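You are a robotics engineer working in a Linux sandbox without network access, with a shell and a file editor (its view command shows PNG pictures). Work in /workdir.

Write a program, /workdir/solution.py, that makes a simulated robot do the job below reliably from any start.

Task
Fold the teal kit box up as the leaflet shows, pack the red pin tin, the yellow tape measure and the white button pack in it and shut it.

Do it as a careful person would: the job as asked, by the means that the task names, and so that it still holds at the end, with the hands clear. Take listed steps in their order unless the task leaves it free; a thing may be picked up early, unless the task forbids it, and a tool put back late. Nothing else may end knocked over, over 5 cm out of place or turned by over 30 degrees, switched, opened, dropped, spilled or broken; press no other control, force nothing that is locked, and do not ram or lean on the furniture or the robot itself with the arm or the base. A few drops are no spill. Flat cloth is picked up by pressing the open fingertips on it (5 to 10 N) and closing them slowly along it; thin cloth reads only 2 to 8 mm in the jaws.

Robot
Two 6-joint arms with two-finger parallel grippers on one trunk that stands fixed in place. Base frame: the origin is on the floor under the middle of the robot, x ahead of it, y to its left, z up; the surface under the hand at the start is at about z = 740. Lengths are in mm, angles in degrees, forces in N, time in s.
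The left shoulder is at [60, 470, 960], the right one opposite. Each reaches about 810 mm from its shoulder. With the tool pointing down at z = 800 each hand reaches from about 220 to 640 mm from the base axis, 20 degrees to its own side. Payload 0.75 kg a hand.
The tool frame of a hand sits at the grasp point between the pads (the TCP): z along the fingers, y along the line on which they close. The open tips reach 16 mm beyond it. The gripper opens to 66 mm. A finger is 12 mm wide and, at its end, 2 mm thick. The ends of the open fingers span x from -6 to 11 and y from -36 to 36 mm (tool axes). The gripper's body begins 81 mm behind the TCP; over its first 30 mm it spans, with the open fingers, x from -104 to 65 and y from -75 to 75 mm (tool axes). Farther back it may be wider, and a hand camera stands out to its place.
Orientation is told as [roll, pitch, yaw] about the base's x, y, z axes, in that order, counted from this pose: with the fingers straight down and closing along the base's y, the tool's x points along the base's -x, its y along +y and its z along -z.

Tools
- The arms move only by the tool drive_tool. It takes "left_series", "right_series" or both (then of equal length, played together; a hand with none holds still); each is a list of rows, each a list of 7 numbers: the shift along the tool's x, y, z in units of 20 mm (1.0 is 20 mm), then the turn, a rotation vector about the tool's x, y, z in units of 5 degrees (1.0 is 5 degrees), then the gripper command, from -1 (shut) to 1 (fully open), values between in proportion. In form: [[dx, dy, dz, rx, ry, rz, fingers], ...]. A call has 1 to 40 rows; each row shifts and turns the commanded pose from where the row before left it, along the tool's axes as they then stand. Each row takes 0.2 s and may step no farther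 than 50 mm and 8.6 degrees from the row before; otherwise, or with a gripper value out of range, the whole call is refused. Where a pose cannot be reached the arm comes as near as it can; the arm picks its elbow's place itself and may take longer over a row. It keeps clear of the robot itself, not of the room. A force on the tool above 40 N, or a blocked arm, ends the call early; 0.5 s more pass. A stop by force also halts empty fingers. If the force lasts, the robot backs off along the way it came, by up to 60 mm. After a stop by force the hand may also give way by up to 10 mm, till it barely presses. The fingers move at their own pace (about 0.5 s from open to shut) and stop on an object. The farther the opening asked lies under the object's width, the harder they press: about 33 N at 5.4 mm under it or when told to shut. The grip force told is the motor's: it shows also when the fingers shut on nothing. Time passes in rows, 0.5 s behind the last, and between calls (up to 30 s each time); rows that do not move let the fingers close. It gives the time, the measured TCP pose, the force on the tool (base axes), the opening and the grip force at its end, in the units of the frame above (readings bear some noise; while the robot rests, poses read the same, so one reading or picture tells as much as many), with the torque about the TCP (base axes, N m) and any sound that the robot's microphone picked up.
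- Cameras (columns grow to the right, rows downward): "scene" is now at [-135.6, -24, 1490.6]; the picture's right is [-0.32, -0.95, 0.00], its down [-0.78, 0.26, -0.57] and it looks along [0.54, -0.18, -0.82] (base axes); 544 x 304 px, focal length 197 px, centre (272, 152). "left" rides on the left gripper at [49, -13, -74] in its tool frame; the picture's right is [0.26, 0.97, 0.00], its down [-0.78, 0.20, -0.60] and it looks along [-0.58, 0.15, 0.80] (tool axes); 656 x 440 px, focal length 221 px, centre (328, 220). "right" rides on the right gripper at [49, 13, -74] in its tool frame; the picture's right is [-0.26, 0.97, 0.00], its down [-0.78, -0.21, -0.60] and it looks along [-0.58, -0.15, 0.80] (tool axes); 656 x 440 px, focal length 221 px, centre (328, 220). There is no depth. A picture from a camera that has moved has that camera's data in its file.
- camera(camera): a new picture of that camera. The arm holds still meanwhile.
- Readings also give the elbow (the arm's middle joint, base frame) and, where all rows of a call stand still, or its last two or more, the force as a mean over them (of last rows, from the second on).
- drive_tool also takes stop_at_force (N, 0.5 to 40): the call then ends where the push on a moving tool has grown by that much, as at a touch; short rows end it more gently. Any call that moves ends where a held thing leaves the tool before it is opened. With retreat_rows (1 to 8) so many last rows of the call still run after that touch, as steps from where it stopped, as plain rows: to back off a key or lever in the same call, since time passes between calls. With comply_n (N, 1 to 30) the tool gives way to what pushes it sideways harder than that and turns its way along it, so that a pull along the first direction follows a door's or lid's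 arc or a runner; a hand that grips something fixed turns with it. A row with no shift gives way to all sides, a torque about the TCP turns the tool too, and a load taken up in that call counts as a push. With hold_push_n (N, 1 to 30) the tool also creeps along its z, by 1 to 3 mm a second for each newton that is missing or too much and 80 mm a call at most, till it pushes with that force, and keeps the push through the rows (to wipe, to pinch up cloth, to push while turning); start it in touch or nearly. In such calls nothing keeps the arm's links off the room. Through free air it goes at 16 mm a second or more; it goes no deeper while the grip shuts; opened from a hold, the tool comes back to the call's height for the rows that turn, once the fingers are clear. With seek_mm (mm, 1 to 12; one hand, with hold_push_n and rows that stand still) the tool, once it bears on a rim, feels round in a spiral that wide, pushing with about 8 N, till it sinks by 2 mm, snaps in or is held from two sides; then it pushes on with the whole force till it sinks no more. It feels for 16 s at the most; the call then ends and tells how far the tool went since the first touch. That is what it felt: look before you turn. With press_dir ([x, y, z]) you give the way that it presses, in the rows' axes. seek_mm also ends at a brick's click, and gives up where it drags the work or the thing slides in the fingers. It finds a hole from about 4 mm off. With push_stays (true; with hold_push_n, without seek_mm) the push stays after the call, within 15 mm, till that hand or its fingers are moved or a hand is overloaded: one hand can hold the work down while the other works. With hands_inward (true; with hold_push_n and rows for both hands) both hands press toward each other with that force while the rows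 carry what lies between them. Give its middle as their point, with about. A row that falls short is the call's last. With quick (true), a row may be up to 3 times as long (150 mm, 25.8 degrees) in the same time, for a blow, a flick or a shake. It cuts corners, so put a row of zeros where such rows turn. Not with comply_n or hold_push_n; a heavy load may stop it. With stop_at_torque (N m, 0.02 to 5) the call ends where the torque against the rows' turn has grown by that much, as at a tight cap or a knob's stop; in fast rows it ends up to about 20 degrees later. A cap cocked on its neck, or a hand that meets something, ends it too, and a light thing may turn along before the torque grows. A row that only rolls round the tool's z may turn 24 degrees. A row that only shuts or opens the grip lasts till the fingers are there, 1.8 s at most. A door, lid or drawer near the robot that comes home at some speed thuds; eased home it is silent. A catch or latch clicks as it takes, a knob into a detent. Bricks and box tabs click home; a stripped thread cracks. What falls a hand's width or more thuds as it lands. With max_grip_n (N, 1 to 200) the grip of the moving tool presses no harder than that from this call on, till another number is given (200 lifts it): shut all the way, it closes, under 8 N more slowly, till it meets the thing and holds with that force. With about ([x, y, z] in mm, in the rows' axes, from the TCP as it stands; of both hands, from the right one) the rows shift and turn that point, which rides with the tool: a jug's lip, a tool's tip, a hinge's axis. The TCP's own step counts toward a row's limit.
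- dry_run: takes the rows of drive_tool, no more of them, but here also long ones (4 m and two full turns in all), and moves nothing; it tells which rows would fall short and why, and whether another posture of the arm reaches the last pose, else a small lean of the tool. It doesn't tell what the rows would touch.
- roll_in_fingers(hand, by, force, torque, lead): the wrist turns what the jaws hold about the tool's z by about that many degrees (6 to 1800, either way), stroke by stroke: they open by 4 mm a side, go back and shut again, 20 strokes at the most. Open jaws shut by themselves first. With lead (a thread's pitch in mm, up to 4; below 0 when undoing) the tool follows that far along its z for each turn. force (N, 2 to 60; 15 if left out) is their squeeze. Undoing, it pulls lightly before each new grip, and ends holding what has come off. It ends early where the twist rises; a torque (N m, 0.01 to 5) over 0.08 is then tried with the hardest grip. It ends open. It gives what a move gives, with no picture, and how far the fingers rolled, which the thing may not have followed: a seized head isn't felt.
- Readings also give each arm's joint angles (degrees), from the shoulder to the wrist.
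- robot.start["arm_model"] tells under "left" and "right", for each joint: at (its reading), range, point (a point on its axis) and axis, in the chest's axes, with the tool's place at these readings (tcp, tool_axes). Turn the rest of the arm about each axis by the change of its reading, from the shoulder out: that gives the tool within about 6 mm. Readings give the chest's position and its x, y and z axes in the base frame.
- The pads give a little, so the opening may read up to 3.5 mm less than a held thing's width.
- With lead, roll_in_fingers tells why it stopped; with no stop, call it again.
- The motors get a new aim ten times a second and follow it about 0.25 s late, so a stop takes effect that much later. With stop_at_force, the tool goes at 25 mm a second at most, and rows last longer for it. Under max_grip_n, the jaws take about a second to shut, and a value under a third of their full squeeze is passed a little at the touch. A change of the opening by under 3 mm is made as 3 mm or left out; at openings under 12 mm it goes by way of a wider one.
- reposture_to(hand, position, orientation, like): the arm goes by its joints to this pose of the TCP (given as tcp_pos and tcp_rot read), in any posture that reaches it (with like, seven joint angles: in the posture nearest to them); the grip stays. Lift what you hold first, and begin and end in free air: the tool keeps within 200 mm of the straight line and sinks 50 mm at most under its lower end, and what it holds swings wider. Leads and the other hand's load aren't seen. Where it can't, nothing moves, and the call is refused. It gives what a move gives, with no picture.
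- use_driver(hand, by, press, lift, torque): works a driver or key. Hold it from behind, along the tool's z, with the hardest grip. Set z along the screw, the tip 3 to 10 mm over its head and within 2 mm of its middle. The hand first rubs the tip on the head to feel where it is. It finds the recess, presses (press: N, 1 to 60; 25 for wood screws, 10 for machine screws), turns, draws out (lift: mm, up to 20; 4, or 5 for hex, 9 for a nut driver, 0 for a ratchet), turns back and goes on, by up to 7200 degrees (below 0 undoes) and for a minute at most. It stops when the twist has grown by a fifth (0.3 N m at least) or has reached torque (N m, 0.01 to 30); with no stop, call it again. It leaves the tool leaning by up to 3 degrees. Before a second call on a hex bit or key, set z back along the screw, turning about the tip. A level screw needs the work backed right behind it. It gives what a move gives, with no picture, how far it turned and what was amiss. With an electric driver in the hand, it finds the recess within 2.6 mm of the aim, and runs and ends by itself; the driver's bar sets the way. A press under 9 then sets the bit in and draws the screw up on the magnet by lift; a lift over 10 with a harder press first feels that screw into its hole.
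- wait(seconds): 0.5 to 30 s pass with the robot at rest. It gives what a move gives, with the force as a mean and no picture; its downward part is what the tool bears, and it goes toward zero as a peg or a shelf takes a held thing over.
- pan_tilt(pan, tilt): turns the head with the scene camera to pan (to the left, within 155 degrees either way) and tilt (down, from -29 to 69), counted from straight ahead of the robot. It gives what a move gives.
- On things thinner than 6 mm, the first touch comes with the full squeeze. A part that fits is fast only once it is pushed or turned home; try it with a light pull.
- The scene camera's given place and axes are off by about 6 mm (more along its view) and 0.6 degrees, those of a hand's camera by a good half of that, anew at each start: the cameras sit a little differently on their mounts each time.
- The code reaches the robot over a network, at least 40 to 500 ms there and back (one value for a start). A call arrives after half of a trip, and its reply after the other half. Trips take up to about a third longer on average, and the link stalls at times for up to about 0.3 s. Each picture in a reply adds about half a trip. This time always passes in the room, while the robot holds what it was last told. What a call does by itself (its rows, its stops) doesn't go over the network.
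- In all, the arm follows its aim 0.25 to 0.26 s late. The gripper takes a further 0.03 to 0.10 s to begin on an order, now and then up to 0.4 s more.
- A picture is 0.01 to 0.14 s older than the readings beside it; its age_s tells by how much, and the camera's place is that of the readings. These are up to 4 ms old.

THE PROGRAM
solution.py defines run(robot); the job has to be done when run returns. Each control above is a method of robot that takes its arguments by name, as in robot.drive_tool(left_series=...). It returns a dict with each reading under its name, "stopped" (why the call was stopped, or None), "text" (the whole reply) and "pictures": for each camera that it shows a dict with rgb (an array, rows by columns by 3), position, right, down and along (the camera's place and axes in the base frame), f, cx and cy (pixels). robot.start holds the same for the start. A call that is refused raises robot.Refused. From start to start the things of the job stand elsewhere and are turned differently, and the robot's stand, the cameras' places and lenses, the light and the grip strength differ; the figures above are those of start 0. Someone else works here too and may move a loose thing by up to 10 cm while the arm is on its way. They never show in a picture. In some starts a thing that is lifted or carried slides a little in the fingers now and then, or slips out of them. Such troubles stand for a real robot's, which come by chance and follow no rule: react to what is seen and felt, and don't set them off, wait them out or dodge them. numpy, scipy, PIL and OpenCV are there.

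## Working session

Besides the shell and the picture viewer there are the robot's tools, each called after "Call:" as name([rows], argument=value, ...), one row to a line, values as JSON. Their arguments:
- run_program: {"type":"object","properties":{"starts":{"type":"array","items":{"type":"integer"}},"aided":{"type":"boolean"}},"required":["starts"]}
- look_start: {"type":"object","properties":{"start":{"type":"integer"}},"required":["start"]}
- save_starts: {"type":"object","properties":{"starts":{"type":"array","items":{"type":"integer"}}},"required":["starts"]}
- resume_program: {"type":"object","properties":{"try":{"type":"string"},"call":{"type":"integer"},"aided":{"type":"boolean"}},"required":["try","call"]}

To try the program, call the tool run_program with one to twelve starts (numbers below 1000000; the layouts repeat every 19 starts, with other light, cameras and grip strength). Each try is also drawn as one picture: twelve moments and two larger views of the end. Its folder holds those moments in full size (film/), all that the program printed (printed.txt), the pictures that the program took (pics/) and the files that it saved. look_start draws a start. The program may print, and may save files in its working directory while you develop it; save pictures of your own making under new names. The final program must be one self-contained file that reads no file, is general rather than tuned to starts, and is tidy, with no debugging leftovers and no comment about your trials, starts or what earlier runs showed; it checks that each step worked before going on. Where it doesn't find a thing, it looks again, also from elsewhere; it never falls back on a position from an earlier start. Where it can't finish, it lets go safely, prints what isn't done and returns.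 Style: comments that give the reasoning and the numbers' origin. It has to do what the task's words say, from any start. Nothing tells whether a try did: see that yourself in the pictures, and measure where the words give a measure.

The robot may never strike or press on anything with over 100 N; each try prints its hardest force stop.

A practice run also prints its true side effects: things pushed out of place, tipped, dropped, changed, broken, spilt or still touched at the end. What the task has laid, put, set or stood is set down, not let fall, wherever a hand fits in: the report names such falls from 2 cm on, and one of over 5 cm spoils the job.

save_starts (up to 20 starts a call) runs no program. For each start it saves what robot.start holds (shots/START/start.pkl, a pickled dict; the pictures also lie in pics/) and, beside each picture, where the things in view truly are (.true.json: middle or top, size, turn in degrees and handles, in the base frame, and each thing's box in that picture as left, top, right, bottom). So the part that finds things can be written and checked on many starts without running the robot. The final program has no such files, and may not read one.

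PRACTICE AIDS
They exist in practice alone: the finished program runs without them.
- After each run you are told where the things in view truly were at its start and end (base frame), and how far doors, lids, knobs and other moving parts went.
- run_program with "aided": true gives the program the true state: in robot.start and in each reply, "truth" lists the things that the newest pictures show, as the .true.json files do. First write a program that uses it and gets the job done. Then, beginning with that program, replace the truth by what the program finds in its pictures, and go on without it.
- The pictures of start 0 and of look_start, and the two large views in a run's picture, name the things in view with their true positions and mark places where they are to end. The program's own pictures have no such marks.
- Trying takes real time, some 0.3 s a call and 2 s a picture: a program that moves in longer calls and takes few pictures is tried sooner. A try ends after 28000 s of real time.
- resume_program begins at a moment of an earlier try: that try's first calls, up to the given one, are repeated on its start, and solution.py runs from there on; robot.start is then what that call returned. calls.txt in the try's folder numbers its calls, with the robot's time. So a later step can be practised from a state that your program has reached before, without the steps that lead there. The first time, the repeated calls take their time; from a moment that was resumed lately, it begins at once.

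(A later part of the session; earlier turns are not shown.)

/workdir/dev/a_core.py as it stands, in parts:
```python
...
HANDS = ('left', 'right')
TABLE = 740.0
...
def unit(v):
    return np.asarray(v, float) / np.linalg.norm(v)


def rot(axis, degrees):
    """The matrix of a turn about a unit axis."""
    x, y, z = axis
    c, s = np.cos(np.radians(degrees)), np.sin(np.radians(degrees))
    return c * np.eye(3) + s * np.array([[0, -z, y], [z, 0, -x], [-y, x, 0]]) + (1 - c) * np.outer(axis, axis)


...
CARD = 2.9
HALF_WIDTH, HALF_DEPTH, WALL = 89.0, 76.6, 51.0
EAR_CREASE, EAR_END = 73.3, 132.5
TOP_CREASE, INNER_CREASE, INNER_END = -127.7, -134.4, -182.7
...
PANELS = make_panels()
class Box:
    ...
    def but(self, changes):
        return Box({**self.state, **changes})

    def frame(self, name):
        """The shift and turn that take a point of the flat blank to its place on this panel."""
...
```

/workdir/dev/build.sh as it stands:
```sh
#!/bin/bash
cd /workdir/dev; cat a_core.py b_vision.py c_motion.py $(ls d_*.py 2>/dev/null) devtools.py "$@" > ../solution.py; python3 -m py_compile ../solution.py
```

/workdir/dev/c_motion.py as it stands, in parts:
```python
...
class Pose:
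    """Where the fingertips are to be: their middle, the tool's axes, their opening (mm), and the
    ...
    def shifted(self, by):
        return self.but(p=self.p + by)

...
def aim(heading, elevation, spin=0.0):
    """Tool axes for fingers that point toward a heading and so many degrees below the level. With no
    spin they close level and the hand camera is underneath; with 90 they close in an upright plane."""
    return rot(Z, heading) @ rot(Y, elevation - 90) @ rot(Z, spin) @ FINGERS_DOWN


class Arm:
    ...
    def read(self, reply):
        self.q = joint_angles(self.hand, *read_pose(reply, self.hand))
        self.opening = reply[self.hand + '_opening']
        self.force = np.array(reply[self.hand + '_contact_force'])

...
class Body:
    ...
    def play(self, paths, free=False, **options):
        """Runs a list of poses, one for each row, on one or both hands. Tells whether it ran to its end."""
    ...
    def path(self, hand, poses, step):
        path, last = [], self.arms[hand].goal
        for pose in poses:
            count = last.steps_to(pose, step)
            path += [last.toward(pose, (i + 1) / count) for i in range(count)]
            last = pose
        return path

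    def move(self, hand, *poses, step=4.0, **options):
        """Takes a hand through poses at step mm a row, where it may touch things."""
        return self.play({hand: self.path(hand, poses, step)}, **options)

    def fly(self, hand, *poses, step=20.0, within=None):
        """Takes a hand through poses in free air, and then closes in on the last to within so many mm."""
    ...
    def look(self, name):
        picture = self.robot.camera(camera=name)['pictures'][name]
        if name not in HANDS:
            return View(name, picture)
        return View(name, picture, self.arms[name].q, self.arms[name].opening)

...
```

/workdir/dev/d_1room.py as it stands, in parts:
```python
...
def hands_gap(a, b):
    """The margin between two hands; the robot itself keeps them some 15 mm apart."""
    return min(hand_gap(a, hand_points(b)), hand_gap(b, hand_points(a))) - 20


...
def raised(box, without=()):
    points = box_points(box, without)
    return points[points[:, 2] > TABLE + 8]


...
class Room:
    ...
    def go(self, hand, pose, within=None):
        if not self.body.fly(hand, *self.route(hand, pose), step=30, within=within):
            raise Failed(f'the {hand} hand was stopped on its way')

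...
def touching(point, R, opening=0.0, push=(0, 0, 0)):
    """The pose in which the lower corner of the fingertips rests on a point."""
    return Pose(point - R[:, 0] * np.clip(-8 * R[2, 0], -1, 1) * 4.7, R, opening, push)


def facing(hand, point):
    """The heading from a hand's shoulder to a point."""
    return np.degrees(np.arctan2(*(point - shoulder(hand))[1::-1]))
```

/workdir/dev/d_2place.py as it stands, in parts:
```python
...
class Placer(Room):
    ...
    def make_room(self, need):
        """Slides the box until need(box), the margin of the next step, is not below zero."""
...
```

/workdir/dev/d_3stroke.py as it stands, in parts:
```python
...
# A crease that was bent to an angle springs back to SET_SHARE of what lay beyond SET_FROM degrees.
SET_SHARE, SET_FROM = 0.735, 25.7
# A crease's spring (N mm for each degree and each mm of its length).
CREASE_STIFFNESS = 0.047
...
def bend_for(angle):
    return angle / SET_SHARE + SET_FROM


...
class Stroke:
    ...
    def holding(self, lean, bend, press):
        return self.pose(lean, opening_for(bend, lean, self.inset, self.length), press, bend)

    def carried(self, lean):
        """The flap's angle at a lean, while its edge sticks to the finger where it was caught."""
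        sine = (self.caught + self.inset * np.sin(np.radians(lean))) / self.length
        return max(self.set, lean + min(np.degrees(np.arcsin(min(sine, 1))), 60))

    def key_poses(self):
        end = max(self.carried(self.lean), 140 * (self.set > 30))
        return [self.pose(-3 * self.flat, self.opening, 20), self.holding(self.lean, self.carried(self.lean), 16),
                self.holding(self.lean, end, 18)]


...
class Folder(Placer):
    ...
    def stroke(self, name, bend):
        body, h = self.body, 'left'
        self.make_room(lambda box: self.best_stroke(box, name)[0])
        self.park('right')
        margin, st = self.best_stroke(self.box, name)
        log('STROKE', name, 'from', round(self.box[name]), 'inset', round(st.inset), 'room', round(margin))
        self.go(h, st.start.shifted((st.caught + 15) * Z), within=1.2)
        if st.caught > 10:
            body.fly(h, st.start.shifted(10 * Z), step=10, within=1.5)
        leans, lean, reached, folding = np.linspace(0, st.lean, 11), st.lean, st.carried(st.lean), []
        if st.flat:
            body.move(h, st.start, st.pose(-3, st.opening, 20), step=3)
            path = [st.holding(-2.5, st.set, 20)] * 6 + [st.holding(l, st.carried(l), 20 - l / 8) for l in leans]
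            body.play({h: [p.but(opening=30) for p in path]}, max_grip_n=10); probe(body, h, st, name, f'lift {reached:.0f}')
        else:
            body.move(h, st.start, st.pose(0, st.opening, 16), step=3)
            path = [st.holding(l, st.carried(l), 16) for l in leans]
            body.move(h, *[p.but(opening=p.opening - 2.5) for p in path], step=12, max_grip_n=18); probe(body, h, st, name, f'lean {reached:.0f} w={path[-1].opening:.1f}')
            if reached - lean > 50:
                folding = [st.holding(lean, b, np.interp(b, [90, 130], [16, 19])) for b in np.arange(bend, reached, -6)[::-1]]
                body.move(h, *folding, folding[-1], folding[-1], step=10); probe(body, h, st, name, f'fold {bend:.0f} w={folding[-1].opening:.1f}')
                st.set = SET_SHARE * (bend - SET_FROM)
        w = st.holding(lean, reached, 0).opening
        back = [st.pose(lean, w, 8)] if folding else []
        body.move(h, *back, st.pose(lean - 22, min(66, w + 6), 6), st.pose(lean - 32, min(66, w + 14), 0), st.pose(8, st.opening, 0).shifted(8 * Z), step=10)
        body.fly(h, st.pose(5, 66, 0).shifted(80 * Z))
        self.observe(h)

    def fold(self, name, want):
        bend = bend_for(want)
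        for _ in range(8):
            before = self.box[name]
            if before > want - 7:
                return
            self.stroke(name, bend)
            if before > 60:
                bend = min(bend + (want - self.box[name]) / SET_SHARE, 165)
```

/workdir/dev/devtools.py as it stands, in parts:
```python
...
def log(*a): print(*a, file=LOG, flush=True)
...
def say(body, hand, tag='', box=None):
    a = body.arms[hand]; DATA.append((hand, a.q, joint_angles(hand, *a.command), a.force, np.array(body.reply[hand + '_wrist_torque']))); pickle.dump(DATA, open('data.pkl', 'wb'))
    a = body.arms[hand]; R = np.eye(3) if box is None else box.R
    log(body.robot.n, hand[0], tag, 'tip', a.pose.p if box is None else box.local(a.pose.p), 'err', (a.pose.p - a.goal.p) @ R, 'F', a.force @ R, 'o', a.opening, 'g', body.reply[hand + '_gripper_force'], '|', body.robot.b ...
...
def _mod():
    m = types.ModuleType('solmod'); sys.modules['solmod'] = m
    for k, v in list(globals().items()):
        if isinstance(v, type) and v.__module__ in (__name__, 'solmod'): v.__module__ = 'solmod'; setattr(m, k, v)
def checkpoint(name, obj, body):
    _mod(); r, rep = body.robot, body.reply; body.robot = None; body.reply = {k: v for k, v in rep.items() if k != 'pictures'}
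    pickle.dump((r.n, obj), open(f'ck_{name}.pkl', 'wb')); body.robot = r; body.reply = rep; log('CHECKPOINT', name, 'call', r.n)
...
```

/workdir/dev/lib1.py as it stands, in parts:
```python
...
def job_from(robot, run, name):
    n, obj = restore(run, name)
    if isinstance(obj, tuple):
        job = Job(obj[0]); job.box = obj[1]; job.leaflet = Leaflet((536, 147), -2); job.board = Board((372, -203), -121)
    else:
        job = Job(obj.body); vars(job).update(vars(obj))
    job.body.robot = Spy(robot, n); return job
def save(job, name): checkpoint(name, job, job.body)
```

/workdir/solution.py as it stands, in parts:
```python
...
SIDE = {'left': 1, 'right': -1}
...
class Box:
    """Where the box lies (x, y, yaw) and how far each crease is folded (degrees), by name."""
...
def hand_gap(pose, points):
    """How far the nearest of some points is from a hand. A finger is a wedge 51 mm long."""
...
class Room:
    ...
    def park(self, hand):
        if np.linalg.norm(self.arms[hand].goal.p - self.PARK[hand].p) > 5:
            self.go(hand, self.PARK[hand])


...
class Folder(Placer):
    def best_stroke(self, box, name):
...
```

```bash
cd /workdir/dev
python3 - <<'EOF'
s=open('/workdir/dev/d_3stroke.py').read()
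s=s.replace("SET_SHARE, SET_FROM = 0.735, 25.7","SET_SHARE, SET_FROM = 0.6, 14.0")
s=s.replace("p.but(opening=p.opening - 2.5) for p in path","p.but(opening=p.opening + 1) for p in path")
s=s.replace("if reached - lean > 50:","if st.set > 33:").replace("np.interp(b, [90, 130], [16, 19])","14").replace("path = [st.holding(l, st.carried(l), 16) for l in leans]","path = [st.holding(l, st.carried(l), 16 - l / 25) for l in leans]")
s=s.replace("back = [st.pose(lean, w, 8)] if folding else []","back = [st.pose(lean, w, 5)] if folding else []")
s=s.replace("body.move(h, *folding, folding[-1], folding[-1], step=10)","body.play({h: body.path(h, folding, 10) + folding[-1:] * 12})")
s=s.replace("self.holding(self.lean, end, 18)]","self.holding(self.lean, end, 14)]").replace("140 * (self.set > 30)","140 * (self.set > 33)")
s=s.replace("def fold(self, name, want):\n        bend = bend_for(want)","def fold(self, name, want, bend):").replace("if before > want - 7:","if before > want:").replace("""            if before > 60:
                bend = min(bend + (want - self.box[name]) / SET_SHARE, 165)
""","")
open('/workdir/dev/d_3stroke.py','w').write(s)
EOF
cat > d_4tray.py <<'EOF'


# ---------------------------------------------------------------------------------------------
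# The ears and the front wall: one hand holds the floor down while the other folds.
# ---------------------------------------------------------------------------------------------
HOLDING_PRESS = 17.0
EARS = ('far back ear', 'near back ear', 'far front ear', 'near front ear')


def crease_moment(name, now, bend):
    """What it takes (N mm) to bend a crease that rests at one angle to another."""
    panel = PANELS[name]
    return CREASE_STIFFNESS * np.ptp(panel.outline @ panel.axis[:2]) * max(bend - max(now, SET_SHARE * (bend - SET_FROM)), 0)


def ear_poses(box, name, R, angles):
    """Shut fingers push an ear round by its upper rim; the side that it hangs on gives way as it is pushed."""
    panel, lever, depth, poses = PANELS[name], 36.0, 17.0, []
    u, v = np.sign(panel.outline[0]) * [138, EAR_CREASE + lever]
    corners = np.array([(x * (4.7 + 0.39 * back), y * (2.3 + 0.42 * back), depth - back)
                        for x in (1, -1) for y in (1, -1) for back in (0, depth)]) @ R.T
    for angle in angles:
        force = crease_moment(name, box[name], angle) / lever
        sway = force * 45 * np.cos(np.radians(angle)) / (CREASE_STIFFNESS * 148)
        bent = box.but({name: angle, panel.parent: min(box[panel.parent] + sway, 91)})
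        outside = -bent.frame(name)[1][:, 2]
        level = unit(outside * [1, 1, 0])
        p = bent.at(u, v, 0, name) + depth * R[:, 2] - level * (corners @ outside).min() / (level @ outside)
        poses.append(Pose(p, R, 0, -force * level))
    return poses


def front_poses(box, u, tilt, steps):
    """The right hand's upper finger takes the inner wall up, over and down. Its lower finger comes
    to lie against the front wall on the way, so that the two end by pinching the double wall."""
    V, start, poses = box.R[:, 1], box['inner'], []
    for step in steps:
        def at(*values):
            return np.interp(step, np.arange(7), values)
        front = at(box['front'], max(box['front'], 30), 60, 90, 90, 90, 90)
        top = max(box['top'], at(0, 14, 22, 35, 60, 80, 90))
        inner = max(start, at(start, start + 14, start + 22, 52, 60, 72, 90))
        bent, elevation = box.but(dict(front=front, top=top, inner=inner)), at(56, 56, 56, 56, 74, 88, 90)
        R = rot(V, tilt) @ aim(box['yaw'] + 90, elevation, -90)
        across = R[:, 1] * np.sign(R[:, 1] @ V)
        # The rim rides 12 mm up the finger's back, which is 23 degrees steeper than the hand, till the wall is steeper still.
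        slope = np.radians(max(elevation + 23, front + top + inner))
        tip = bent.at(u, INNER_END, 0, 'inner') - 12 * (np.sin(slope) * Z - np.cos(slope) * V) - at(2, 2, 2, 1, 0, 0, 0) * across
        local = box.local(tip)
        opening = min((local[2] - 5) / max(across[2], 0.01), 56) if step < 3 else (local[1] + HALF_DEPTH + CARD / 2) / (across @ V)
        push = at(2, 3, 4, 4, 4, 3, 0) * V - at(0, -1, 2, 6, 6, 4, 2) * Z
        poses.append(Pose(tip - across * max(opening, 0) / 2, R, max(opening, 0), push))
    return poses


class Tray(Folder):
    def best_hold(self, hand, box, spots, points, others):
        """How a hand can press on the floor, clear of some points and of the other hand's poses."""
        best = (-np.inf, None)
        for u, v in spots:
            for elevation, spin in ((70, 0), (58, 0), (80, 0), (66, 90), (66, -90), (48, 0)):
                point = box.at(u, v, CARD)
                pose = touching(point, aim(facing(hand, point), elevation, spin), 0, -HOLDING_PRESS * Z)
                margin = self.margin(hand, pose, points)
                if margin > best[0]:
                    margin = min(margin, *(hands_gap(pose, other) for other in others))
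                if margin > best[0]:
                    best = (margin, pose)
                if margin > 8:
                    return best
        return best

    def hold(self, hand, pose):
        free = pose.but(push=0 * Z)
        self.go(hand, free.shifted(12 * Z), within=2)
        self.body.move(hand, free, pose, step=4)

    def let_go(self, hand):
        arm = self.arms[hand]
        free = arm.pose.but(opening=arm.goal.opening)
        self.body.move(hand, free.but(push=arm.goal.push / 2), free, free.shifted(20 * Z), step=6)

    def best_ear(self, box, name):
        """Margin, the pushing hand and its axes, and the holding hand and its pose."""
        u, v = np.sign(PANELS[name].outline[0])
        pusher, holder = HANDS if v > 0 else HANDS[::-1]
        points, best = raised(box, [name, PANELS[name].parent]), (-np.inf,)
        for elevation in (84, 76, 68):
            R = aim(facing(pusher, box.at(80 * u, 90 * v)), elevation)
            poses = ear_poses(box, name, R, (min(box[name], 60) - 18, 90, 150))
            margin = min(self.margin(pusher, pose, points) for pose in poses)
            if margin > best[0]:
                spots = [(-u * across, -v * along) for along in (25, 50, 0, 100) for across in (0, 40)]
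                room, hold = self.best_hold(holder, box, spots, raised(box), poses)
                if min(margin, room) > best[0]:
                    best = (min(margin, room), pusher, R, holder, hold)
            if best[0] > 8:
                break
        return best

    def push_ear(self, name, bend):
        self.make_room(lambda box: self.best_ear(box, name)[0])
        margin, pusher, R, holder, hold = self.best_ear(self.box, name)
        log('EAR', name, 'from', round(self.box[name]), 'margin', round(margin), 'hold', self.box.local(hold.p), 'el', round(np.degrees(np.arcsin(-hold.R[2, 2]))), round(np.degrees(np.arcsin(-R[2, 2]))))
        now = self.box[name]
        poses = ear_poses(self.box, name, R, np.linspace(now - 18, bend, 20))
        self.go(pusher, poses[0].shifted(35 * Z))
        self.hold(holder, hold)
        self.body.fly(pusher, poses[0], step=10, within=2)
        self.body.move(pusher, *poses[:12], step=6); say(self.body, pusher, 'mid', self.box)
        self.body.move(pusher, *poses[12:], poses[-1], step=6); say(self.body, pusher, 'end', self.box)
        back = ear_poses(self.box.but({name: SET_SHARE * (bend - SET_FROM)}), name, R, np.linspace(bend, 50, 8))
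        self.body.move(pusher, *back, back[-1].shifted(45 * Z), step=8)
        self.let_go(holder)
        self.observe(pusher, holder)

    def best_front(self, box):
        points, best = raised(box, ['front', 'top', 'inner']), (-np.inf,)
        for tilt in (0, -10, -20):
            poses = front_poses(box, 0, tilt, (0, 2, 3, 4, 5, 6))
            margin = min(self.margin('right', pose, points[points[:, 2] > TABLE + 60]) for pose in poses)
            if margin > best[0]:
                spots = [(u, v) for v in (20, 40, 55, 100) for u in (0, 40, -40)]
                room, hold = self.best_hold('left', box, spots, points, poses)
                if min(margin, room) > best[0]:
                    best = (min(margin, room), tilt, hold)
            if best[0] > 8:
                break
        return best

    def roll_front(self):
        self.make_room(lambda box: self.best_front(box)[0])
        margin, tilt, hold = self.best_front(self.box)
        log('FRONT margin', round(margin), 'tilt', tilt, 'hold', self.box.local(hold.p))
        body, poses = self.body, front_poses(self.box, 0, tilt, np.linspace(0, 6, 37))
        first = poses[0].but(push=0 * Z).shifted(-12 * self.box.R[:, 1])
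        self.go('right', first.shifted(30 * Z))
        self.hold('left', hold)
        body.fly('right', first, step=10, within=2); body.look('scene'); body.look('left')
        body.heard = ''
        for i in range(0, 36, 3):
            body.move('right', *poses[i:i + 4], step=6, max_grip_n=30); say(body, 'right', f'{i / 6 + .5} w={poses[i + 3].opening:.0f}', self.box)
            if i % 6 == 3: body.look('left')
        body.play({'right': [poses[-1].but(opening=0)] * 5}, max_grip_n=200); say(body, 'right', 'pinch', self.box); body.look('left')
        loose = self.arms['right'].pose.but(opening=30)
        body.move('right', loose, loose, loose.shifted(70 * Z), step=8)
        self.let_go('left')
        self.observe('right', 'left')
EOF
cat > r.py <<'EOF'
Job = Tray
def run(robot):
    job = job_from(robot, '021', 'end'); job.observe()
    job.fold('inner', 18, 0); save(job, 'inner')
    for name in EARS:
        for bend in (150, 165):
            if job.box[name] < 70: job.push_ear(name, bend)
    save(job, 'ears')
    job.roll_front(); save(job, 'front')
EOF
sed -i 's/^class Job.*//' lib1.py; python3 - <<'EOF'
s=open('/workdir/dev/devtools.py').read()
s=s.replace("v.__module__ = 'solmod'; setattr(m, k, v)","v.__module__ = 'solmod'; setattr(m, k, v)\n    for k in ('Folder', 'Tray', 'Packer', 'Lid'):\n        if not hasattr(m, k): setattr(m, k, Room)")
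open('/workdir/dev/devtools.py','w').write(s)
EOF
./build.sh lib1.py r.py
```

```text
(no output)
```

Call:
resume_program(try="021_start16", call=434, aided=true)

```text
start 16: the program ran to its end; ended at 1350 s after 201 calls; force stops 4, the hardest at 46 N; side effects: none; picture: runs/022_start16/film.png
truly, at the start (base frame, mm): teal kit box middle [385.0, 117.0, 741.0], turned -4.0 degrees; red pin tin middle [295.0, -157.0, 759.0], turned -118.0 degrees; teal kit box inside top [385.0, 119.0, 743.0], turned -4.0 degrees; yellow tape measure middle [372.0, -203.0, 758.0], turned -141.0 degrees; white button pack middle [449.0, -249.0, 759.0], turned -125.0 degrees; teal kit box left side middle [270.0, 126.0, 741.0], turned to 0.0 degrees (shut 90.0, open 0.0); teal kit box left front ear middle [263.0, 24.0, 741.0], turned to -0.0 degrees (shut 90.0, open 0.0); teal kit box left back ear middle [278.0, 227.0, 741.0], turned to 0.0 degrees (shut 90.0, open 0.0); teal kit box front wall middle [377.0, 15.0, 741.0], turned to -0.0 degrees (shut 90.0, open 0.0); notions board middle [372.0, -203.0, 744.0], turned -121.0 degrees; teal kit box inner wall middle [373.0, -42.0, 741.0], turned to -0.0 degrees (shut 90.0, open 0.0); teal kit box wall top middle [375.0, -14.0, 741.0], turned to -0.0 degrees (shut 90.0, open 0.0); teal kit box back wall middle [393.0, 219.0, 741.0], turned to -0.0 degrees (shut 90.0, open 0.0); teal kit box left lid wing middle [296.0, 327.0, 741.0], turned to 0.0 degrees (shut 90.0, open 0.0); teal kit box right side middle [499.0, 108.0, 741.0], turned to 0.0 degrees (shut 90.0, open 0.0); teal kit box lid middle [400.0, 316.0, 741.0], turned to 0.0 degrees (shut 90.0, open 0.0)
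truly, at the end (base frame, mm): teal kit box middle [421.0, 110.0, 742.0], turned -1.0 degrees; red pin tin middle [295.0, -157.0, 759.0], turned -118.0 degrees; teal kit box inside top [421.0, 112.0, 743.0], turned -1.0 degrees; yellow tape measure middle [372.0, -203.0, 758.0], turned -141.0 degrees; white button pack middle [449.0, -249.0, 759.0], turned -125.0 degrees; teal kit box back wall middle [424.0, 212.0, 742.0], turned to -0.0 degrees (shut 90.0, open 0.0); teal kit box inner wall middle [419.0, 8.0, 816.0], turned to 41.4 degrees (shut 90.0, open 0.0); teal kit box wall top middle [419.0, 5.0, 788.0], turned to 1.5 degrees (shut 90.0, open 0.0); teal kit box right back ear middle [533.0, 209.0, 756.0], turned to 1.3 degrees (shut 90.0, open 0.0); teal kit box lid middle [426.0, 309.0, 741.0], turned to 0.0 degrees (shut 90.0, open 0.0); teal kit box left back ear middle [309.0, 214.0, 746.0], turned to 3.2 degrees (shut 90.0, open 0.0); teal kit box front wall middle [419.0, 20.0, 763.0], turned to 58.4 degrees (shut 90.0, open 0.0); teal kit box right lid wing middle [510.0, 310.0, 761.0], turned to 91.3 degrees (shut 90.0, open 0.0); teal kit box left lid wing middle [342.0, 314.0, 761.0], turned to 90.5 degrees (shut 90.0, open 0.0); teal kit box right side middle [531.0, 107.0, 756.0], turned to 33.8 degrees (shut 90.0, open 0.0); teal kit box left front ear middle [308.0, 24.0, 770.0], turned to 58.5 degrees (shut 90.0, open 0.0)
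truly, parts that move: teal kit box left side turns from 90 (shut) to 0 (open) degrees: 0 at the start, 0 to 147.4 on the way, 82.4 at the end; teal kit box left front ear turns from 90 (shut) to 0 (open) degrees: -0 at the start, -29.1 to 99.4 on the way, 58.5 at the end; teal kit box left back ear turns from 90 (shut) to 0 (open) degrees: 0 at the start, -29.1 to 19.2 on the way, 3.2 at the end; teal kit box front wall turns from 90 (shut) to 0 (open) degrees: -0 at the start, -4.7 to 99.8 on the way, 58.4 at the end; teal kit box inner wall turns from 90 (shut) to 0 (open) degrees: -0 at the start, -0 to 76.1 on the way, 41.4 at the end; teal kit box wall top turns from 90 (shut) to 0 (open) degrees: -0 at the start, -0 to 13.1 on the way, 1.5 at the end; teal kit box back wall turns from 90 (shut) to 0 (open) degrees: -0 at the start, -8.4 to 4.7 on the way, -0 at the end; teal kit box left lid wing turns from 90 (shut) to 0 (open) degrees: 0 at the start, 0 to 163.7 on the way, 90.5 at the end
```

```bash
cd /workdir/dev; ./lg "" 250 | sed 's/ FW=[0-9.]*//; s/ NW=[0-9.]*//; s/ tuck=[0-9.]*//'
```

```text
/workdir/runs/022_start16
 -> 435 x=423 y=87 yaw=-2 far=79.1 FBE=-1.8 near=81.5 NBE=-8.4
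SLIDE -100 to 360.0 140.0 -5.0 need 13 lying 54 cpu 0.7
 lack {'left': array([-0.6, -0.1, -0.]), 'right': array([-3.1, 2. , 0.])}
 lack {'left': array([0.3, -1.7, -0.]), 'right': array([-0.2, 0.2, 0.])}
 -> 446 x=365 y=138 yaw=-5 FFE=-1.3 near=81.5 NFE=-8.4
STROKE inner from 0 inset 4 room 9
 454 lift 54 lean 49 in [-3.7 0.9] o 30.5 th 7.0 g 0.1 F [1.8 -1. 11.6] xy 367.0 139.0 -6.0
 -> 458 x=366 y=141 yaw=-6 far=79.1 FBE=-1.8 FFE=-1.3 inner=7 near=81.5 NFE=-8.4
STROKE inner from 7 inset 4 room 13
 465 lift 61 lean 50 in [-2.8 1.4] o 48.6 th 54.3 g 8.5 F [1.8 -0.1 16.2] xy 368.0 143.0 -7.0
 -> 469 x=368 y=146 yaw=-7 far=79.1 FBE=-1.8 FFE=-1.3 inner=23.9 near=81.5 NFE=-8.4
CHECKPOINT inner call 469
EAR far back ear from -2 margin 8 hold [1.3 -46.7 6.] el 48 84
480 l mid tip [65.8 84.4 40.6] err [0.9 -8.3 2.7] F [2.7 0.7 -0.7] o 0.0 g 0.1 | x=368 y=147 yaw=-7 far=129.7 FFE=-1.4 front=1 inner=23.9 near=81.5 NFE=-8.4
481 l end tip [112.3 72.6 48.] err [23.2 21.4 12.1] F [-2.6 13.1 9.2] o 0.0 g 0.0 | x=368 y=147 yaw=-7 far=71.3 FBE=-0.8 FFE=-1.4 front=1 inner=23.9 near=81.5 NFE=-8.4
 -> 486 x=368 y=147 yaw=-7 far=80.3 FBE=1.5 FFE=-1.4 front=0.9 inner=23.9 near=81.4 NFE=-8.4
EAR far back ear from 2 margin 8 hold [1.3 -46.7 6.] el 48 84
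492 l mid tip [64.2 80.1 41.6] err [0.9 -7.9 2.9] F [-2. 3. -0.5] o 0.0 g 0.7 | x=369 y=148 yaw=-7 far=127.8 FBE=0.6 FFE=-1.4 front=1 inner=23.9 near=81.4 NFE=-8.5
493 l end tip [123.2 73.9 41.7] err [28.7 29.7 11.9] F [-2.8 13.5 7.9] o 0.0 g 0.1 | x=369 y=148 yaw=-7 far=52.9 FBE=-4.6 FFE=-1.4 front=1 inner=23.9 near=81.4 NFE=-8.5
 -> 498 x=369 y=149 yaw=-7 far=80.3 FBE=-1.4 FFE=-1.4 front=1 inner=23.9 near=81.4 NFE=-8.5
SLIDE -4 to 390.0 140.0 -5.0 need 13 lying 42 cpu 0.4
 lack {'left': array([-3.1, 0.6, -0.]), 'right': array([2.9, -0.2, 0.])}
 lack {'left': array([-3.2, 0.9, -0.]), 'right': array([2.2, -0.2, -0.])}
 lack {'left': array([-1.5, 0.7, -0.]), 'right': array([-2. , 0.1, 0.])}
 -> 508 x=393 y=140 yaw=-5 FBE=-1.4 FFE=-1.4 inner=23.9 near=81.4 NFE=-8.5
EAR near back ear from -8 margin 17 hold [41.9 -46.5 5.4] el 58 84
513 l mid tip [-67.1 94.9 35.1] err [-6.1 -1.9 -1.2] F [-9.7 7.2 3.4] o 0.0 g 0.1 | x=399 y=143 yaw=-8 back=-6.7 far=80.2 FBE=-1.4 FFE=-1.4 front=1.7 inner=23.9 lid=5 near=114.5 NBE=17.5 NFE=-8.5 tilt=2 z=744
514 l end tip [-93.8 43.5 35.4] err [-7.7 -5.7 -0.9] F [1.2 0.1 3.9] o 0.0 g 0.0 | x=399 y=142 yaw=-8 far=80.2 FBE=-1.4 FFE=-1.4 front=1 inner=23.9 near=90.6 NFE=-8.5
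 -> 519 x=399 y=143 yaw=-8 far=80.2 FBE=-1.4 FFE=-1.4 front=0.9 inner=23.9 near=82.4 NBE=1.9 NFE=-8.5
EAR near back ear from 2 margin 15 hold [41.7 -46.4 5.4] el 58 84
524 l mid tip [-65.3 86.2 37.7] err [-7. -2.5 -0.] F [-10.9 7.4 4.9] o 0.0 g 0.7 | x=406 y=144 yaw=-12 back=-8.4 far=80.2 FFE=-1.4 front=2.1 inner=23.9 lid=6.3 near=116.7 NBE=19.2 NFE=-8.5 tilt=2 z=744
525 l end tip [-100.9 38.9 30.3] err [-8.2 -4. -0.3] F [2.1 0.2 2.8] o 0.0 g 0.2 | x=406 y=144 yaw=-12 far=80.2 FBE=-1.4 FFE=-1.4 front=1 inner=23.9 near=82.7 NBE=1.8 NFE=-8.5
 -> 530 x=407 y=145 yaw=-12 far=80.2 FBE=-1.4 FFE=-1.4 front=1 inner=23.9 near=82.4 NBE=3.1 NFE=-8.5
SLIDE -100 to 378.0 120.0 -15.0 need 12 lying 13 cpu 5.3
 lack {'left': array([4.1, 3.6, -0.]), 'right': array([0.4, 1. , -0.])}
 lack {'left': array([4. , 3.5, 0.]), 'right': array([0.3, 1. , 0.])}
 lack {'left': array([4.1, 3.4, 0.]), 'right': array([0.1, 1. , 0.])}
 -> 539 x=380 y=121 yaw=-15 FBE=-1.4 FFE=-1.4 inner=23.9 NFE=-8.5
EAR far front ear from -1 margin 12 hold [3.9 48. 4.5] el 70 68
544 r mid tip [79. -94.1 41.6] err [13.8 -4.4 3.2] F [-0.1 -14.3 2.4] o 0.0 g 25.8 | x=380 y=121 yaw=-15 back=1.1 far=110.7 FBE=-1.3 FFE=14.2 front=-4.1 inner=23.9 near=82.2 NBE=3.1 tilt=1 z=743
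545 r end tip [107. -51.5 45.9] err [19.6 -4.5 8.6] F [-4.4 -10.9 3.8] o 0.0 g 26.1 | x=380 y=121 yaw=-15 far=84.1 FBE=-1.3 FFE=2.5 inner=23.9 near=82.2 NBE=3.1
 -> 550 x=380 y=121 yaw=-15 far=80.4 FBE=-1.3 FFE=2.5 inner=23.9 near=82.2 NBE=3.1
EAR far front ear from 2 margin 12 hold [3.9 48. 4.5] el 70 68
555 r mid tip [86.1 -89.9 43.8] err [22. -7. 3.9] F [-0.6 -15.3 4.5] o 0.0 g 25.9 | x=381 y=121 yaw=-15 far=99.3 FBE=-1.3 FFE=21.4 front=-1.9 inner=23.9 near=82.2 NBE=3.1 top=1.4
556 r end tip [122. -48.9 35.2] err [27.1 -9.7 4.2] F [-6.4 -12.5 1.6] o 0.0 g 26.1 | x=381 y=121 yaw=-14 far=79.2 FBE=-1.3 FFE=6.2 inner=23.9 near=82.2 NBE=3.1 top=1.3
 -> 561 x=381 y=121 yaw=-15 far=80.4 FBE=-1.3 FFE=8 inner=23.9 near=82.2 NBE=3.1
SLIDE -16 to 402.0 120.0 -5.0 need 14 lying 30 cpu 1.8
 lack {'left': array([2. , -2.4, -0.]), 'right': array([6.2, -3. , -0.])}
 lack {'left': array([1.2, -1.9, -0.]), 'right': array([3.3, -2.5, -0.])}
 lack {'left': array([0.4, -1. , -0.]), 'right': array([-0.3, -1.2, -0.])}
 -> 570 x=403 y=122 yaw=-5 FBE=-1.3 FFE=8 inner=23.9 NFE=-8.5
EAR near front ear from -8 margin 12 hold [-0. 100. 2.9] el 66 84
575 r mid tip [-73.8 -90.8 38.5] err [-13.3 3.2 2.6] F [-9.2 -14.1 2.3] o 0.0 g 25.6 | x=404 y=121 yaw=-6 FBE=-1.3 front=-4.7 inner=23.9 lid=0.8 near=114.3 NBE=2.1 NFE=13.3 tilt=1 z=744
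576 r end tip [-115.3 -38.9 39.1] err [-28. 8.9 2.6] F [-4.3 -12.9 1.6] o 0.0 g 25.5 | x=404 y=121 yaw=-5 far=80.2 FBE=-1.3 lid=0.6 near=82.4 NBE=1.5 NFE=1.5
 -> 581 x=405 y=120 yaw=-5 far=80.2 FBE=-1.3 inner=23.9 near=82.4 NBE=1.5 NFE=2
EAR near front ear from 2 margin 13 hold [-0. 100. 2.9] el 66 84
586 r mid tip [-71.8 -82.3 39.7] err [-12.7 5.5 2.] F [-5. -10.8 0.8] o 0.0 g 25.5 | x=406 y=119 yaw=-5 far=80.2 FBE=-1.3 front=-0.8 inner=23.9 near=116.6 NBE=0.6 NFE=2.4
587 r end tip [-128.8 -33.1 30.7] err [-34.2 8.6 0.1] F [-3.7 -13.2 1.4] o 0.0 g 26.7 | x=406 y=119 yaw=-5 far=80.2 FBE=-1.3 near=82.4 NBE=0.6 NFE=2.1
 -> 592 x=406 y=120 yaw=-5 far=80.2 FBE=-1.3 inner=23.8 near=82.4 NBE=0.6 NFE=2
CHECKPOINT ears call 592
SLIDE -1 to 408.0 100.0 -5.0 need 7 lying 24 cpu 81.2
 lack {'left': array([0.1, 2.1, -0.]), 'right': array([1.3, 1.9, -0.])}
 -> 600 x=406 y=99 yaw=-6 FBE=-1.3 FFE=8 inner=23.8 NFE=2
FRONT margin 5 tilt -10 hold [3.8 97.7 4.5]
611 r 0.5 w=56 tip [5.5 -182.6 28.4] err [2.6 2.5 2.] F [1.8 0.3 -3.6] o 55.3 g 0.1 | x=408 y=102 yaw=-5 back=2.5 FBE=-1.2 FFE=8 front=2.4 inner=42.9 NBE=1.2 NFE=2.6 tilt=3 top=7.5 z=745
612 r 1.0 w=56 tip [3.8 -158.6 50.1] err [0.9 -1.4 -0.8] F [-0.1 -6.1 -2.8] o 55.0 g 0.0 | x=408 y=102 yaw=-5 back=4.3 FBE=0.6 FFE=10.7 front=5.2 inner=64.2 NBE=4 NFE=7 tilt=4 top=13.1 z=747
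614 r 1.5 w=56 tip [9.3 -147.8 55.4] err [6.4 -15. -7.1] F [-5.7 -21.9 3.7] o 53.5 g 0.1 | x=412 y=104 yaw=-4 back=4.5 FBE=0.9 FFE=11.6 front=6.1 inner=75.6 lid=0.7 NBE=4.3 NFE=7.7 tilt=5 top=10.6 z=749
615 r 2.0 w=56 tip [27.7 -136.1 54.5] err [24.8 -29.2 -10.9] F [-6.3 -31.8 7.7] o 52.6 g 0.0 | x=423 y=113 yaw=0 back=4.7 FBE=1.6 FFE=13.7 front=7.6 inner=76.1 NBE=3.1 NFE=9.6 tilt=5 top=10.8 z=748
617 r 2.5 w=56 tip [18.9 -86.4 66.9] err [16.1 -5.1 7.7] F [1.6 -8.3 8.5] o 55.7 g 0.4 | x=421 y=112 yaw=-1 FBE=1.3 FFE=68.8 front=61.8 inner=66.8 NBE=3.2 NFE=61.7 top=6.9
618 r 3.0 w=49 tip [16.3 -53.5 63.9] err [13.9 4.3 16.6] F [3.2 -1.8 12.8] o 50.5 g 3.9 | x=421 y=112 yaw=-1 FBE=1.3 FFE=93.3 front=85.5 inner=62.6 NBE=3.2 NFE=85 top=6
620 r 3.5 w=46 tip [14.1 -47.6 62.] err [12.3 9.7 21.7] F [4. 0.3 13.2] o 47.3 g 5.2 | x=421 y=112 yaw=-1 FBE=1.3 FFE=100.2 front=90.5 inner=65.9 NBE=3.2 NFE=90.1 top=6
621 r 4.0 w=41 tip [12.7 -44.8 62.3] err [11.8 13.5 28.9] F [3.1 -0.8 14.8] o 42.8 g 5.0 | x=421 y=111 yaw=-1 FBE=1.3 FFE=103.4 front=91.9 inner=69.1 NBE=3.2 NFE=91.5 top=6.5
623 r 4.5 w=34 tip [9.7 -43.8 60.8] err [9.3 17.3 33.7] F [1.5 -2.1 16.2] o 36.6 g 6.7 | x=421 y=111 yaw=-1 FBE=1.3 FFE=108.4 front=95.5 inner=70.5 NBE=3.2 NFE=95.2 top=6.6
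624 r 5.0 w=26 tip [7.1 -44.8 60.3] err [7.1 20. 38.5] F [1.1 -3.7 18.7] o 29.1 g 8.7 | x=421 y=111 yaw=-1 FBE=1.3 FFE=111.7 front=97.4 inner=72.1 NBE=3.2 NFE=97.1 top=7
626 r 5.5 w=18 tip [6.2 -46.5 59.] err [6.2 22.4 40.9] F [5.3 8.1 22.7] o 21.5 g 9.6 | x=421 y=111 yaw=-1 FBE=1.3 FFE=114.6 front=99.7 inner=72 NBE=3.2 NFE=99.4 top=7.5
627 r 6.0 w=10 tip [6. -51.8 60.5] err [6. 21.5 44.2] F [6.2 13.9 24.] o 11.2 g 4.7 | x=421 y=111 yaw=-1 FBE=1.3 FFE=113 front=98 inner=71.3 NBE=3.2 NFE=97.7 top=8.4
629 r pinch tip [5.9 -54.5 60.8] err [5.9 18.8 44.5] F [-0.7 0.7 27.3] o 0.0 g 25.6 | x=421 y=111 yaw=-1 FBE=1.3 FFE=109.8 front=99.8 inner=58 NBE=3.2 NFE=99.4 top=7.8
 -> 635 x=421 y=110 yaw=-1 far=33.8 FBE=1.3 front=58.4 inner=41.4 NBE=3.2 NFE=58.5 top=1.5
CHECKPOINT front call 635
```

```bash
cd /workdir/dev
python3 - <<'EOF'
s=open('/workdir/dev/d_4tray.py').read()
old=s[s.index("def ear_poses"):s.index("def front_poses")]
new='''def ear_poses(box, name, tilt, angles):
    """The open hand straddles an ear and turns with it, and the outer finger pushes it in. It pushes
    low down and far out: a push at the rim would fold the side, on which the ear hangs, instead."""
    panel, lever, poses = PANELS[name], 47.0, []
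    s, t = np.sign(panel.outline[0])
    for angle in angles:
        bent = box.but({name: angle})
        outside = -bent.frame(name)[1][:, 2]
        # Beyond a quarter turn the other finger would meet the side.
        R = rot(box.R[:, 0], -t * tilt) @ aim(box['yaw'] - 90 * t + s * t * np.clip(angle, 0, 95), 90)
        finger = R[:, 1] * np.sign(R[:, 1] @ outside)
        corner = bent.at(s * 107, t * (EAR_CREASE + lever), 0, name)
        tip = corner + R[:, 0] * 4.7 * np.clip(4 * R[:, 0] @ outside, -1, 1)
        poses.append(Pose(tip - finger * 24, R, 48, -outside * crease_moment(name, box[name], angle) / lever))
    return poses


'''
s=s.replace(old,new)
old=s[s.index("    def best_ear"):s.index("    def best_front")]
new='''    def best_ear(self, box, name):
        """Margin, the pushing hand and its tilt, and the holding hand and its pose."""
        u, v = np.sign(PANELS[name].outline[0])
        pusher, holder = HANDS if v > 0 else HANDS[::-1]
        points, best = raised(box, [name, PANELS[name].parent]), (-np.inf,)
        for tilt in (12, 24):
            poses = ear_poses(box, name, tilt, (min(box[name], 60) - 15, 45, 95, 150))
            margin = min(self.margin(pusher, pose, points) for pose in poses)
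            if margin > max(best[0], -10):
                spots = [(-u * across, -v * along) for along in (30, 52, 5) for across in (20, 50, -15)]
                room, hold = self.best_hold(holder, box, spots, raised(box), poses)
                if min(margin, room) > best[0]:
                    best = (min(margin, room), pusher, tilt, holder, hold)
            if best[0] > 8:
                break
        return best

    def push_ear(self, name, bend):
        self.make_room(lambda box: self.best_ear(box, name)[0])
        margin, pusher, tilt, holder, hold = self.best_ear(self.box, name)
        log('EAR', name, 'from', round(self.box[name]), 'margin', round(margin), 'hold', self.box.local(hold.p), 'el', round(np.degrees(np.arcsin(-hold.R[2, 2]))), 'tilt', tilt)
        now = self.box[name]
        poses = ear_poses(self.box, name, tilt, np.linspace(now - 15, bend, 24))
        self.park(holder) if hands_gap(self.arms[holder].goal, poses[0].shifted(60 * Z)) < 10 else None
        self.go(pusher, poses[0].shifted(55 * Z))
        self.hold(holder, hold)
        self.body.fly(pusher, poses[0], step=10, within=2)
        self.body.move(pusher, *poses[:8], step=12); say(self.body, pusher, 'third', self.box)
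        self.body.move(pusher, *poses[8:16], step=12); say(self.body, pusher, 'mid', self.box)
        self.body.move(pusher, *poses[16:], poses[-1], step=6); say(self.body, pusher, 'end', self.box)
        back = ear_poses(self.box.but({name: SET_SHARE * (bend - SET_FROM)}), name, tilt, np.linspace(bend, 65, 8))
        self.body.move(pusher, *back, back[-1].shifted(60 * Z), step=10)
        self.let_go(holder)
        self.observe(pusher, holder)

'''
s=s.replace(old,new)
open('/workdir/dev/d_4tray.py','w').write(s)
EOF
cat > off.py <<'EOF'
# offline harness: the built solution's definitions, with a stub robot
import os
os.makedirs('/tmp/off', exist_ok=True); os.chdir('/tmp/off')
exec(open('/workdir/solution.py').read())
class Stub: start = {}; Refused = Exception
EOF
cat > r.py <<'EOF'
Job = Tray
def run(robot):
    job = job_from(robot, '021', 'sides'); job.observe()
    job.fold('inner', 18, 0); save(job, 'inner')
    for name in EARS:
        for bend in (150, 165):
            if job.box[name] < 70: job.push_ear(name, bend)
        if job.box[name] < 50: return
    save(job, 'ears')
    job.roll_front(); save(job, 'front')
EOF
./build.sh lib1.py r.py; cat > t5.py <<'EOF'
exec(open('/workdir/dev/off.py').read())
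job = job_from(Stub, '021', 'sides')
base = dict(far=79, near=81, inner=24)
for x, y, yaw in [(360, 40, 0), (360, 80, 0), (360, 120, 0), (330, 80, 0), (400, 60, 0), (360, 80, -10), (360, 80, 10)]:
    st = dict(base, x=x, y=y, yaw=yaw); out = []
    t0 = time.time()
    out.append(round(job.best_stroke(Box(dict(st, inner=0)), 'inner')[0]))
    for name in EARS:
        r = job.best_ear(Box(st), name); out.append((round(max(r[0], -99)), *((r[2], Box(st).local(r[4].p)[:2].round().tolist()) if len(r) > 1 else ()))); st[name] = 80
    r = job.best_front(Box(st)); print(x, y, yaw, out, 'front', round(r[0]), r[1], Box(st).local(r[2].p)[:2].round(), round(time.time() - t0, 2))
box = Box(dict(st, x=360, y=80, yaw=0)); pts = raised(box, ['front', 'top', 'inner'])
for u0 in (0, 25, -25):
  poses = front_poses(box, u0, 0, (0, 2, 3, 4, 5, 6)); print('u0', u0, [round(job.margin('right', p, pts[pts[:, 2] > TABLE + 60])) for p in poses], [round(hand_gap(p, pts)) for p in poses])
  for spot in [(0, 20), (0, 40), (45, 0), (-45, 0), (45, 25), (-45, 25)]:
    res = []
    for head in (-45, -90):
      for el, spin in ((70, 0), (58, 0), (66, 90), (66, -90), (55, 90), (55, -90)):
        p = touching(box.at(*spot, CARD), aim(head, el, spin), 0, -17 * Z); res.append((round(job.margin('left', p, pts)), round(min(hands_gap(p, o) for o in poses))))
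    print('  ', spot, res)
EOF
python3 t5.py
```

```text
360 40 0 [-100, (17, 24, [-20.0, -52.0]), (-7, 24, [50.0, -52.0]), (0, 24, [-18.0, 27.0]), (-8, 24, [50.0, 52.0])] front 3 0 [ 3. 97.] 0.53
360 80 0 [-100, (17, 24, [-20.0, -52.0]), (-6, 12, [22.0, -49.0]), (-1, 24, [15.0, 52.0]), (-8, 24, [50.0, 52.0])] front 3 0 [ 3. 97.] 0.43
360 120 0 [-3, (17, 24, [-20.0, -52.0]), (-4, 12, [22.0, -49.0]), (-99,), (-6, 24, [50.0, 52.0])] front 7 -10 [ 3. 97.] 0.42
330 80 0 [-27, (13, 24, [-20.0, -52.0]), (-99,), (-1, 24, [-50.0, 30.0]), (-12, 12, [50.0, 52.0])] front 3 0 [ 3. 97.] 0.33
400 60 0 [-100, (16, 24, [-20.0, -52.0]), (-6, 24, [22.0, -49.0]), (-1, 24, [15.0, 52.0]), (-7, 24, [50.0, 52.0])] front 3 0 [ 3. 97.] 0.48
360 80 -10 [-6, (9, 12, [-50.0, -52.0]), (2, 12, [21.0, -49.0]), (0, 24, [15.0, 52.0]), (-14, 12, [50.0, 52.0])] front 3 0 [ 4. 98.] 0.28
360 80 10 [-100, (15, 24, [-20.0, -52.0]), (-12, 12, [50.0, -52.0]), (-99,), (-4, 24, [50.0, 30.0])] front 3 0 [  0. 100.] 0.38
u0 0 [3, 51, 59, 57, 30, 29] [97, 48, 27, 25, 22, 20]
   (0, 20) [(5, -32), (-7, -28), (10, -29), (11, -29), (-2, -28), (-2, -27), (16, -38), (10, -28), (9, -20), (-3, -21), (4, -12), (3, -12)]
   (0, 40) [(7, -27), (-4, -28), (11, -24), (11, -24), (-2, -13), (-2, -12), (14, -38), (12, -22), (11, -16), (-17, -16), (10, 8), (11, 8)]
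   (45, 0) [(27, -35), (20, -38), (16, -38), (12, -38), (-4, -29), (-4, -29), (4, -34), (-7, -28), (16, -34), (12, -34), (7, -28), (0, -28)]
   (-45, 0) [(7, -38), (-6, -32), (1, -29), (-13, -29), (-7, -17), (-32, -17), (5, -30), (-6, -29), (11, -34), (10, -34), (-1, -28), (8, -28)]
   (45, 25) [(15, -32), (5, -26), (7, -27), (7, -32), (-4, -23), (-3, -22), (12, -28), (-3, -28), (4, -26), (-1, -26), (-8, -7), (-8, -7)]
   (-45, 25) [(7, -39), (-2, -26), (1, -22), (-13, -22), (-7, -3), (-32, -3), (12, -29), (-3, -29), (4, -26), (-12, -26), (-8, -7), (-8, -7)]
u0 25 [3, 58, 62, 48, 18, 17] [94, 32, 4, 2, -1, -2]
   (0, 20) [(5, -38), (-7, -28), (10, -29), (11, -29), (-2, -17), (-2, -17), (16, -38), (10, -28), (9, -29), (-3, -29), (4, -12), (3, -12)]
   (0, 40) [(7, -39), (-4, -28), (11, -24), (11, -24), (-2, -6), (-2, -6), (14, -38), (12, -22), (11, -16), (-17, -16), (10, 8), (11, 8)]
   (45, 0) [(27, -39), (20, -32), (16, -32), (12, -31), (-4, -32), (-4, -32), (4, -35), (-7, -36), (16, -34), (12, -34), (7, -28), (0, -28)]
   (-45, 0) [(7, -38), (-6, -23), (1, -21), (-13, -21), (-7, -3), (-32, -3), (5, -25), (-6, -5), (11, -15), (10, -15), (-1, -11), (8, -12)]
   (45, 25) [(15, -36), (5, -28), (7, -29), (7, -29), (-4, -24), (-3, -24), (12, -38), (-3, -30), (4, -26), (-1, -26), (-8, -7), (-8, -7)]
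   (-45, 25) [(7, -33), (-2, -13), (1, -9), (-13, -9), (-7, 15), (-32, 15), (12, -9), (-3, -4), (4, -11), (-12, -12), (-8, -4), (-8, -5)]
u0 -25 [3, 48, 55, 64, 40, 39] [93, 32, 3, 1, -2, -3]
   (0, 20) [(5, -39), (-7, -30), (10, -26), (11, -26), (-2, -28), (-2, -27), (16, -38), (10, -28), (9, -29), (-3, -29), (4, -12), (3, -12)]
   (0, 40) [(7, -29), (-4, -22), (11, -24), (11, -24), (-2, -13), (-2, -12), (14, -38), (12, -22), (11, -16), (-17, -16), (10, 8), (11, 8)]
   (45, 0) [(27, -38), (20, -36), (16, -27), (12, -32), (-4, -27), (-4, -27), (4, -26), (-7, -10), (16, -11), (12, -10), (7, -11), (0, -10)]
   (-45, 0) [(7, -36), (-6, -37), (1, -36), (-13, -36), (-7, -27), (-32, -27), (5, -35), (-6, -36), (11, -34), (10, -34), (-1, -28), (8, -28)]
   (45, 25) [(15, -37), (5, -22), (7, -22), (7, -26), (-4, -15), (-3, -25), (12, -17), (-3, -3), (4, -11), (-1, -10), (-8, -4), (-8, -4)]
   (-45, 25) [(7, -38), (-2, -28), (1, -29), (-13, -29), (-7, -17), (-32, -17), (12, -38), (-3, -30), (4, -26), (-12, -26), (-8, -7), (-8, -7)]
```

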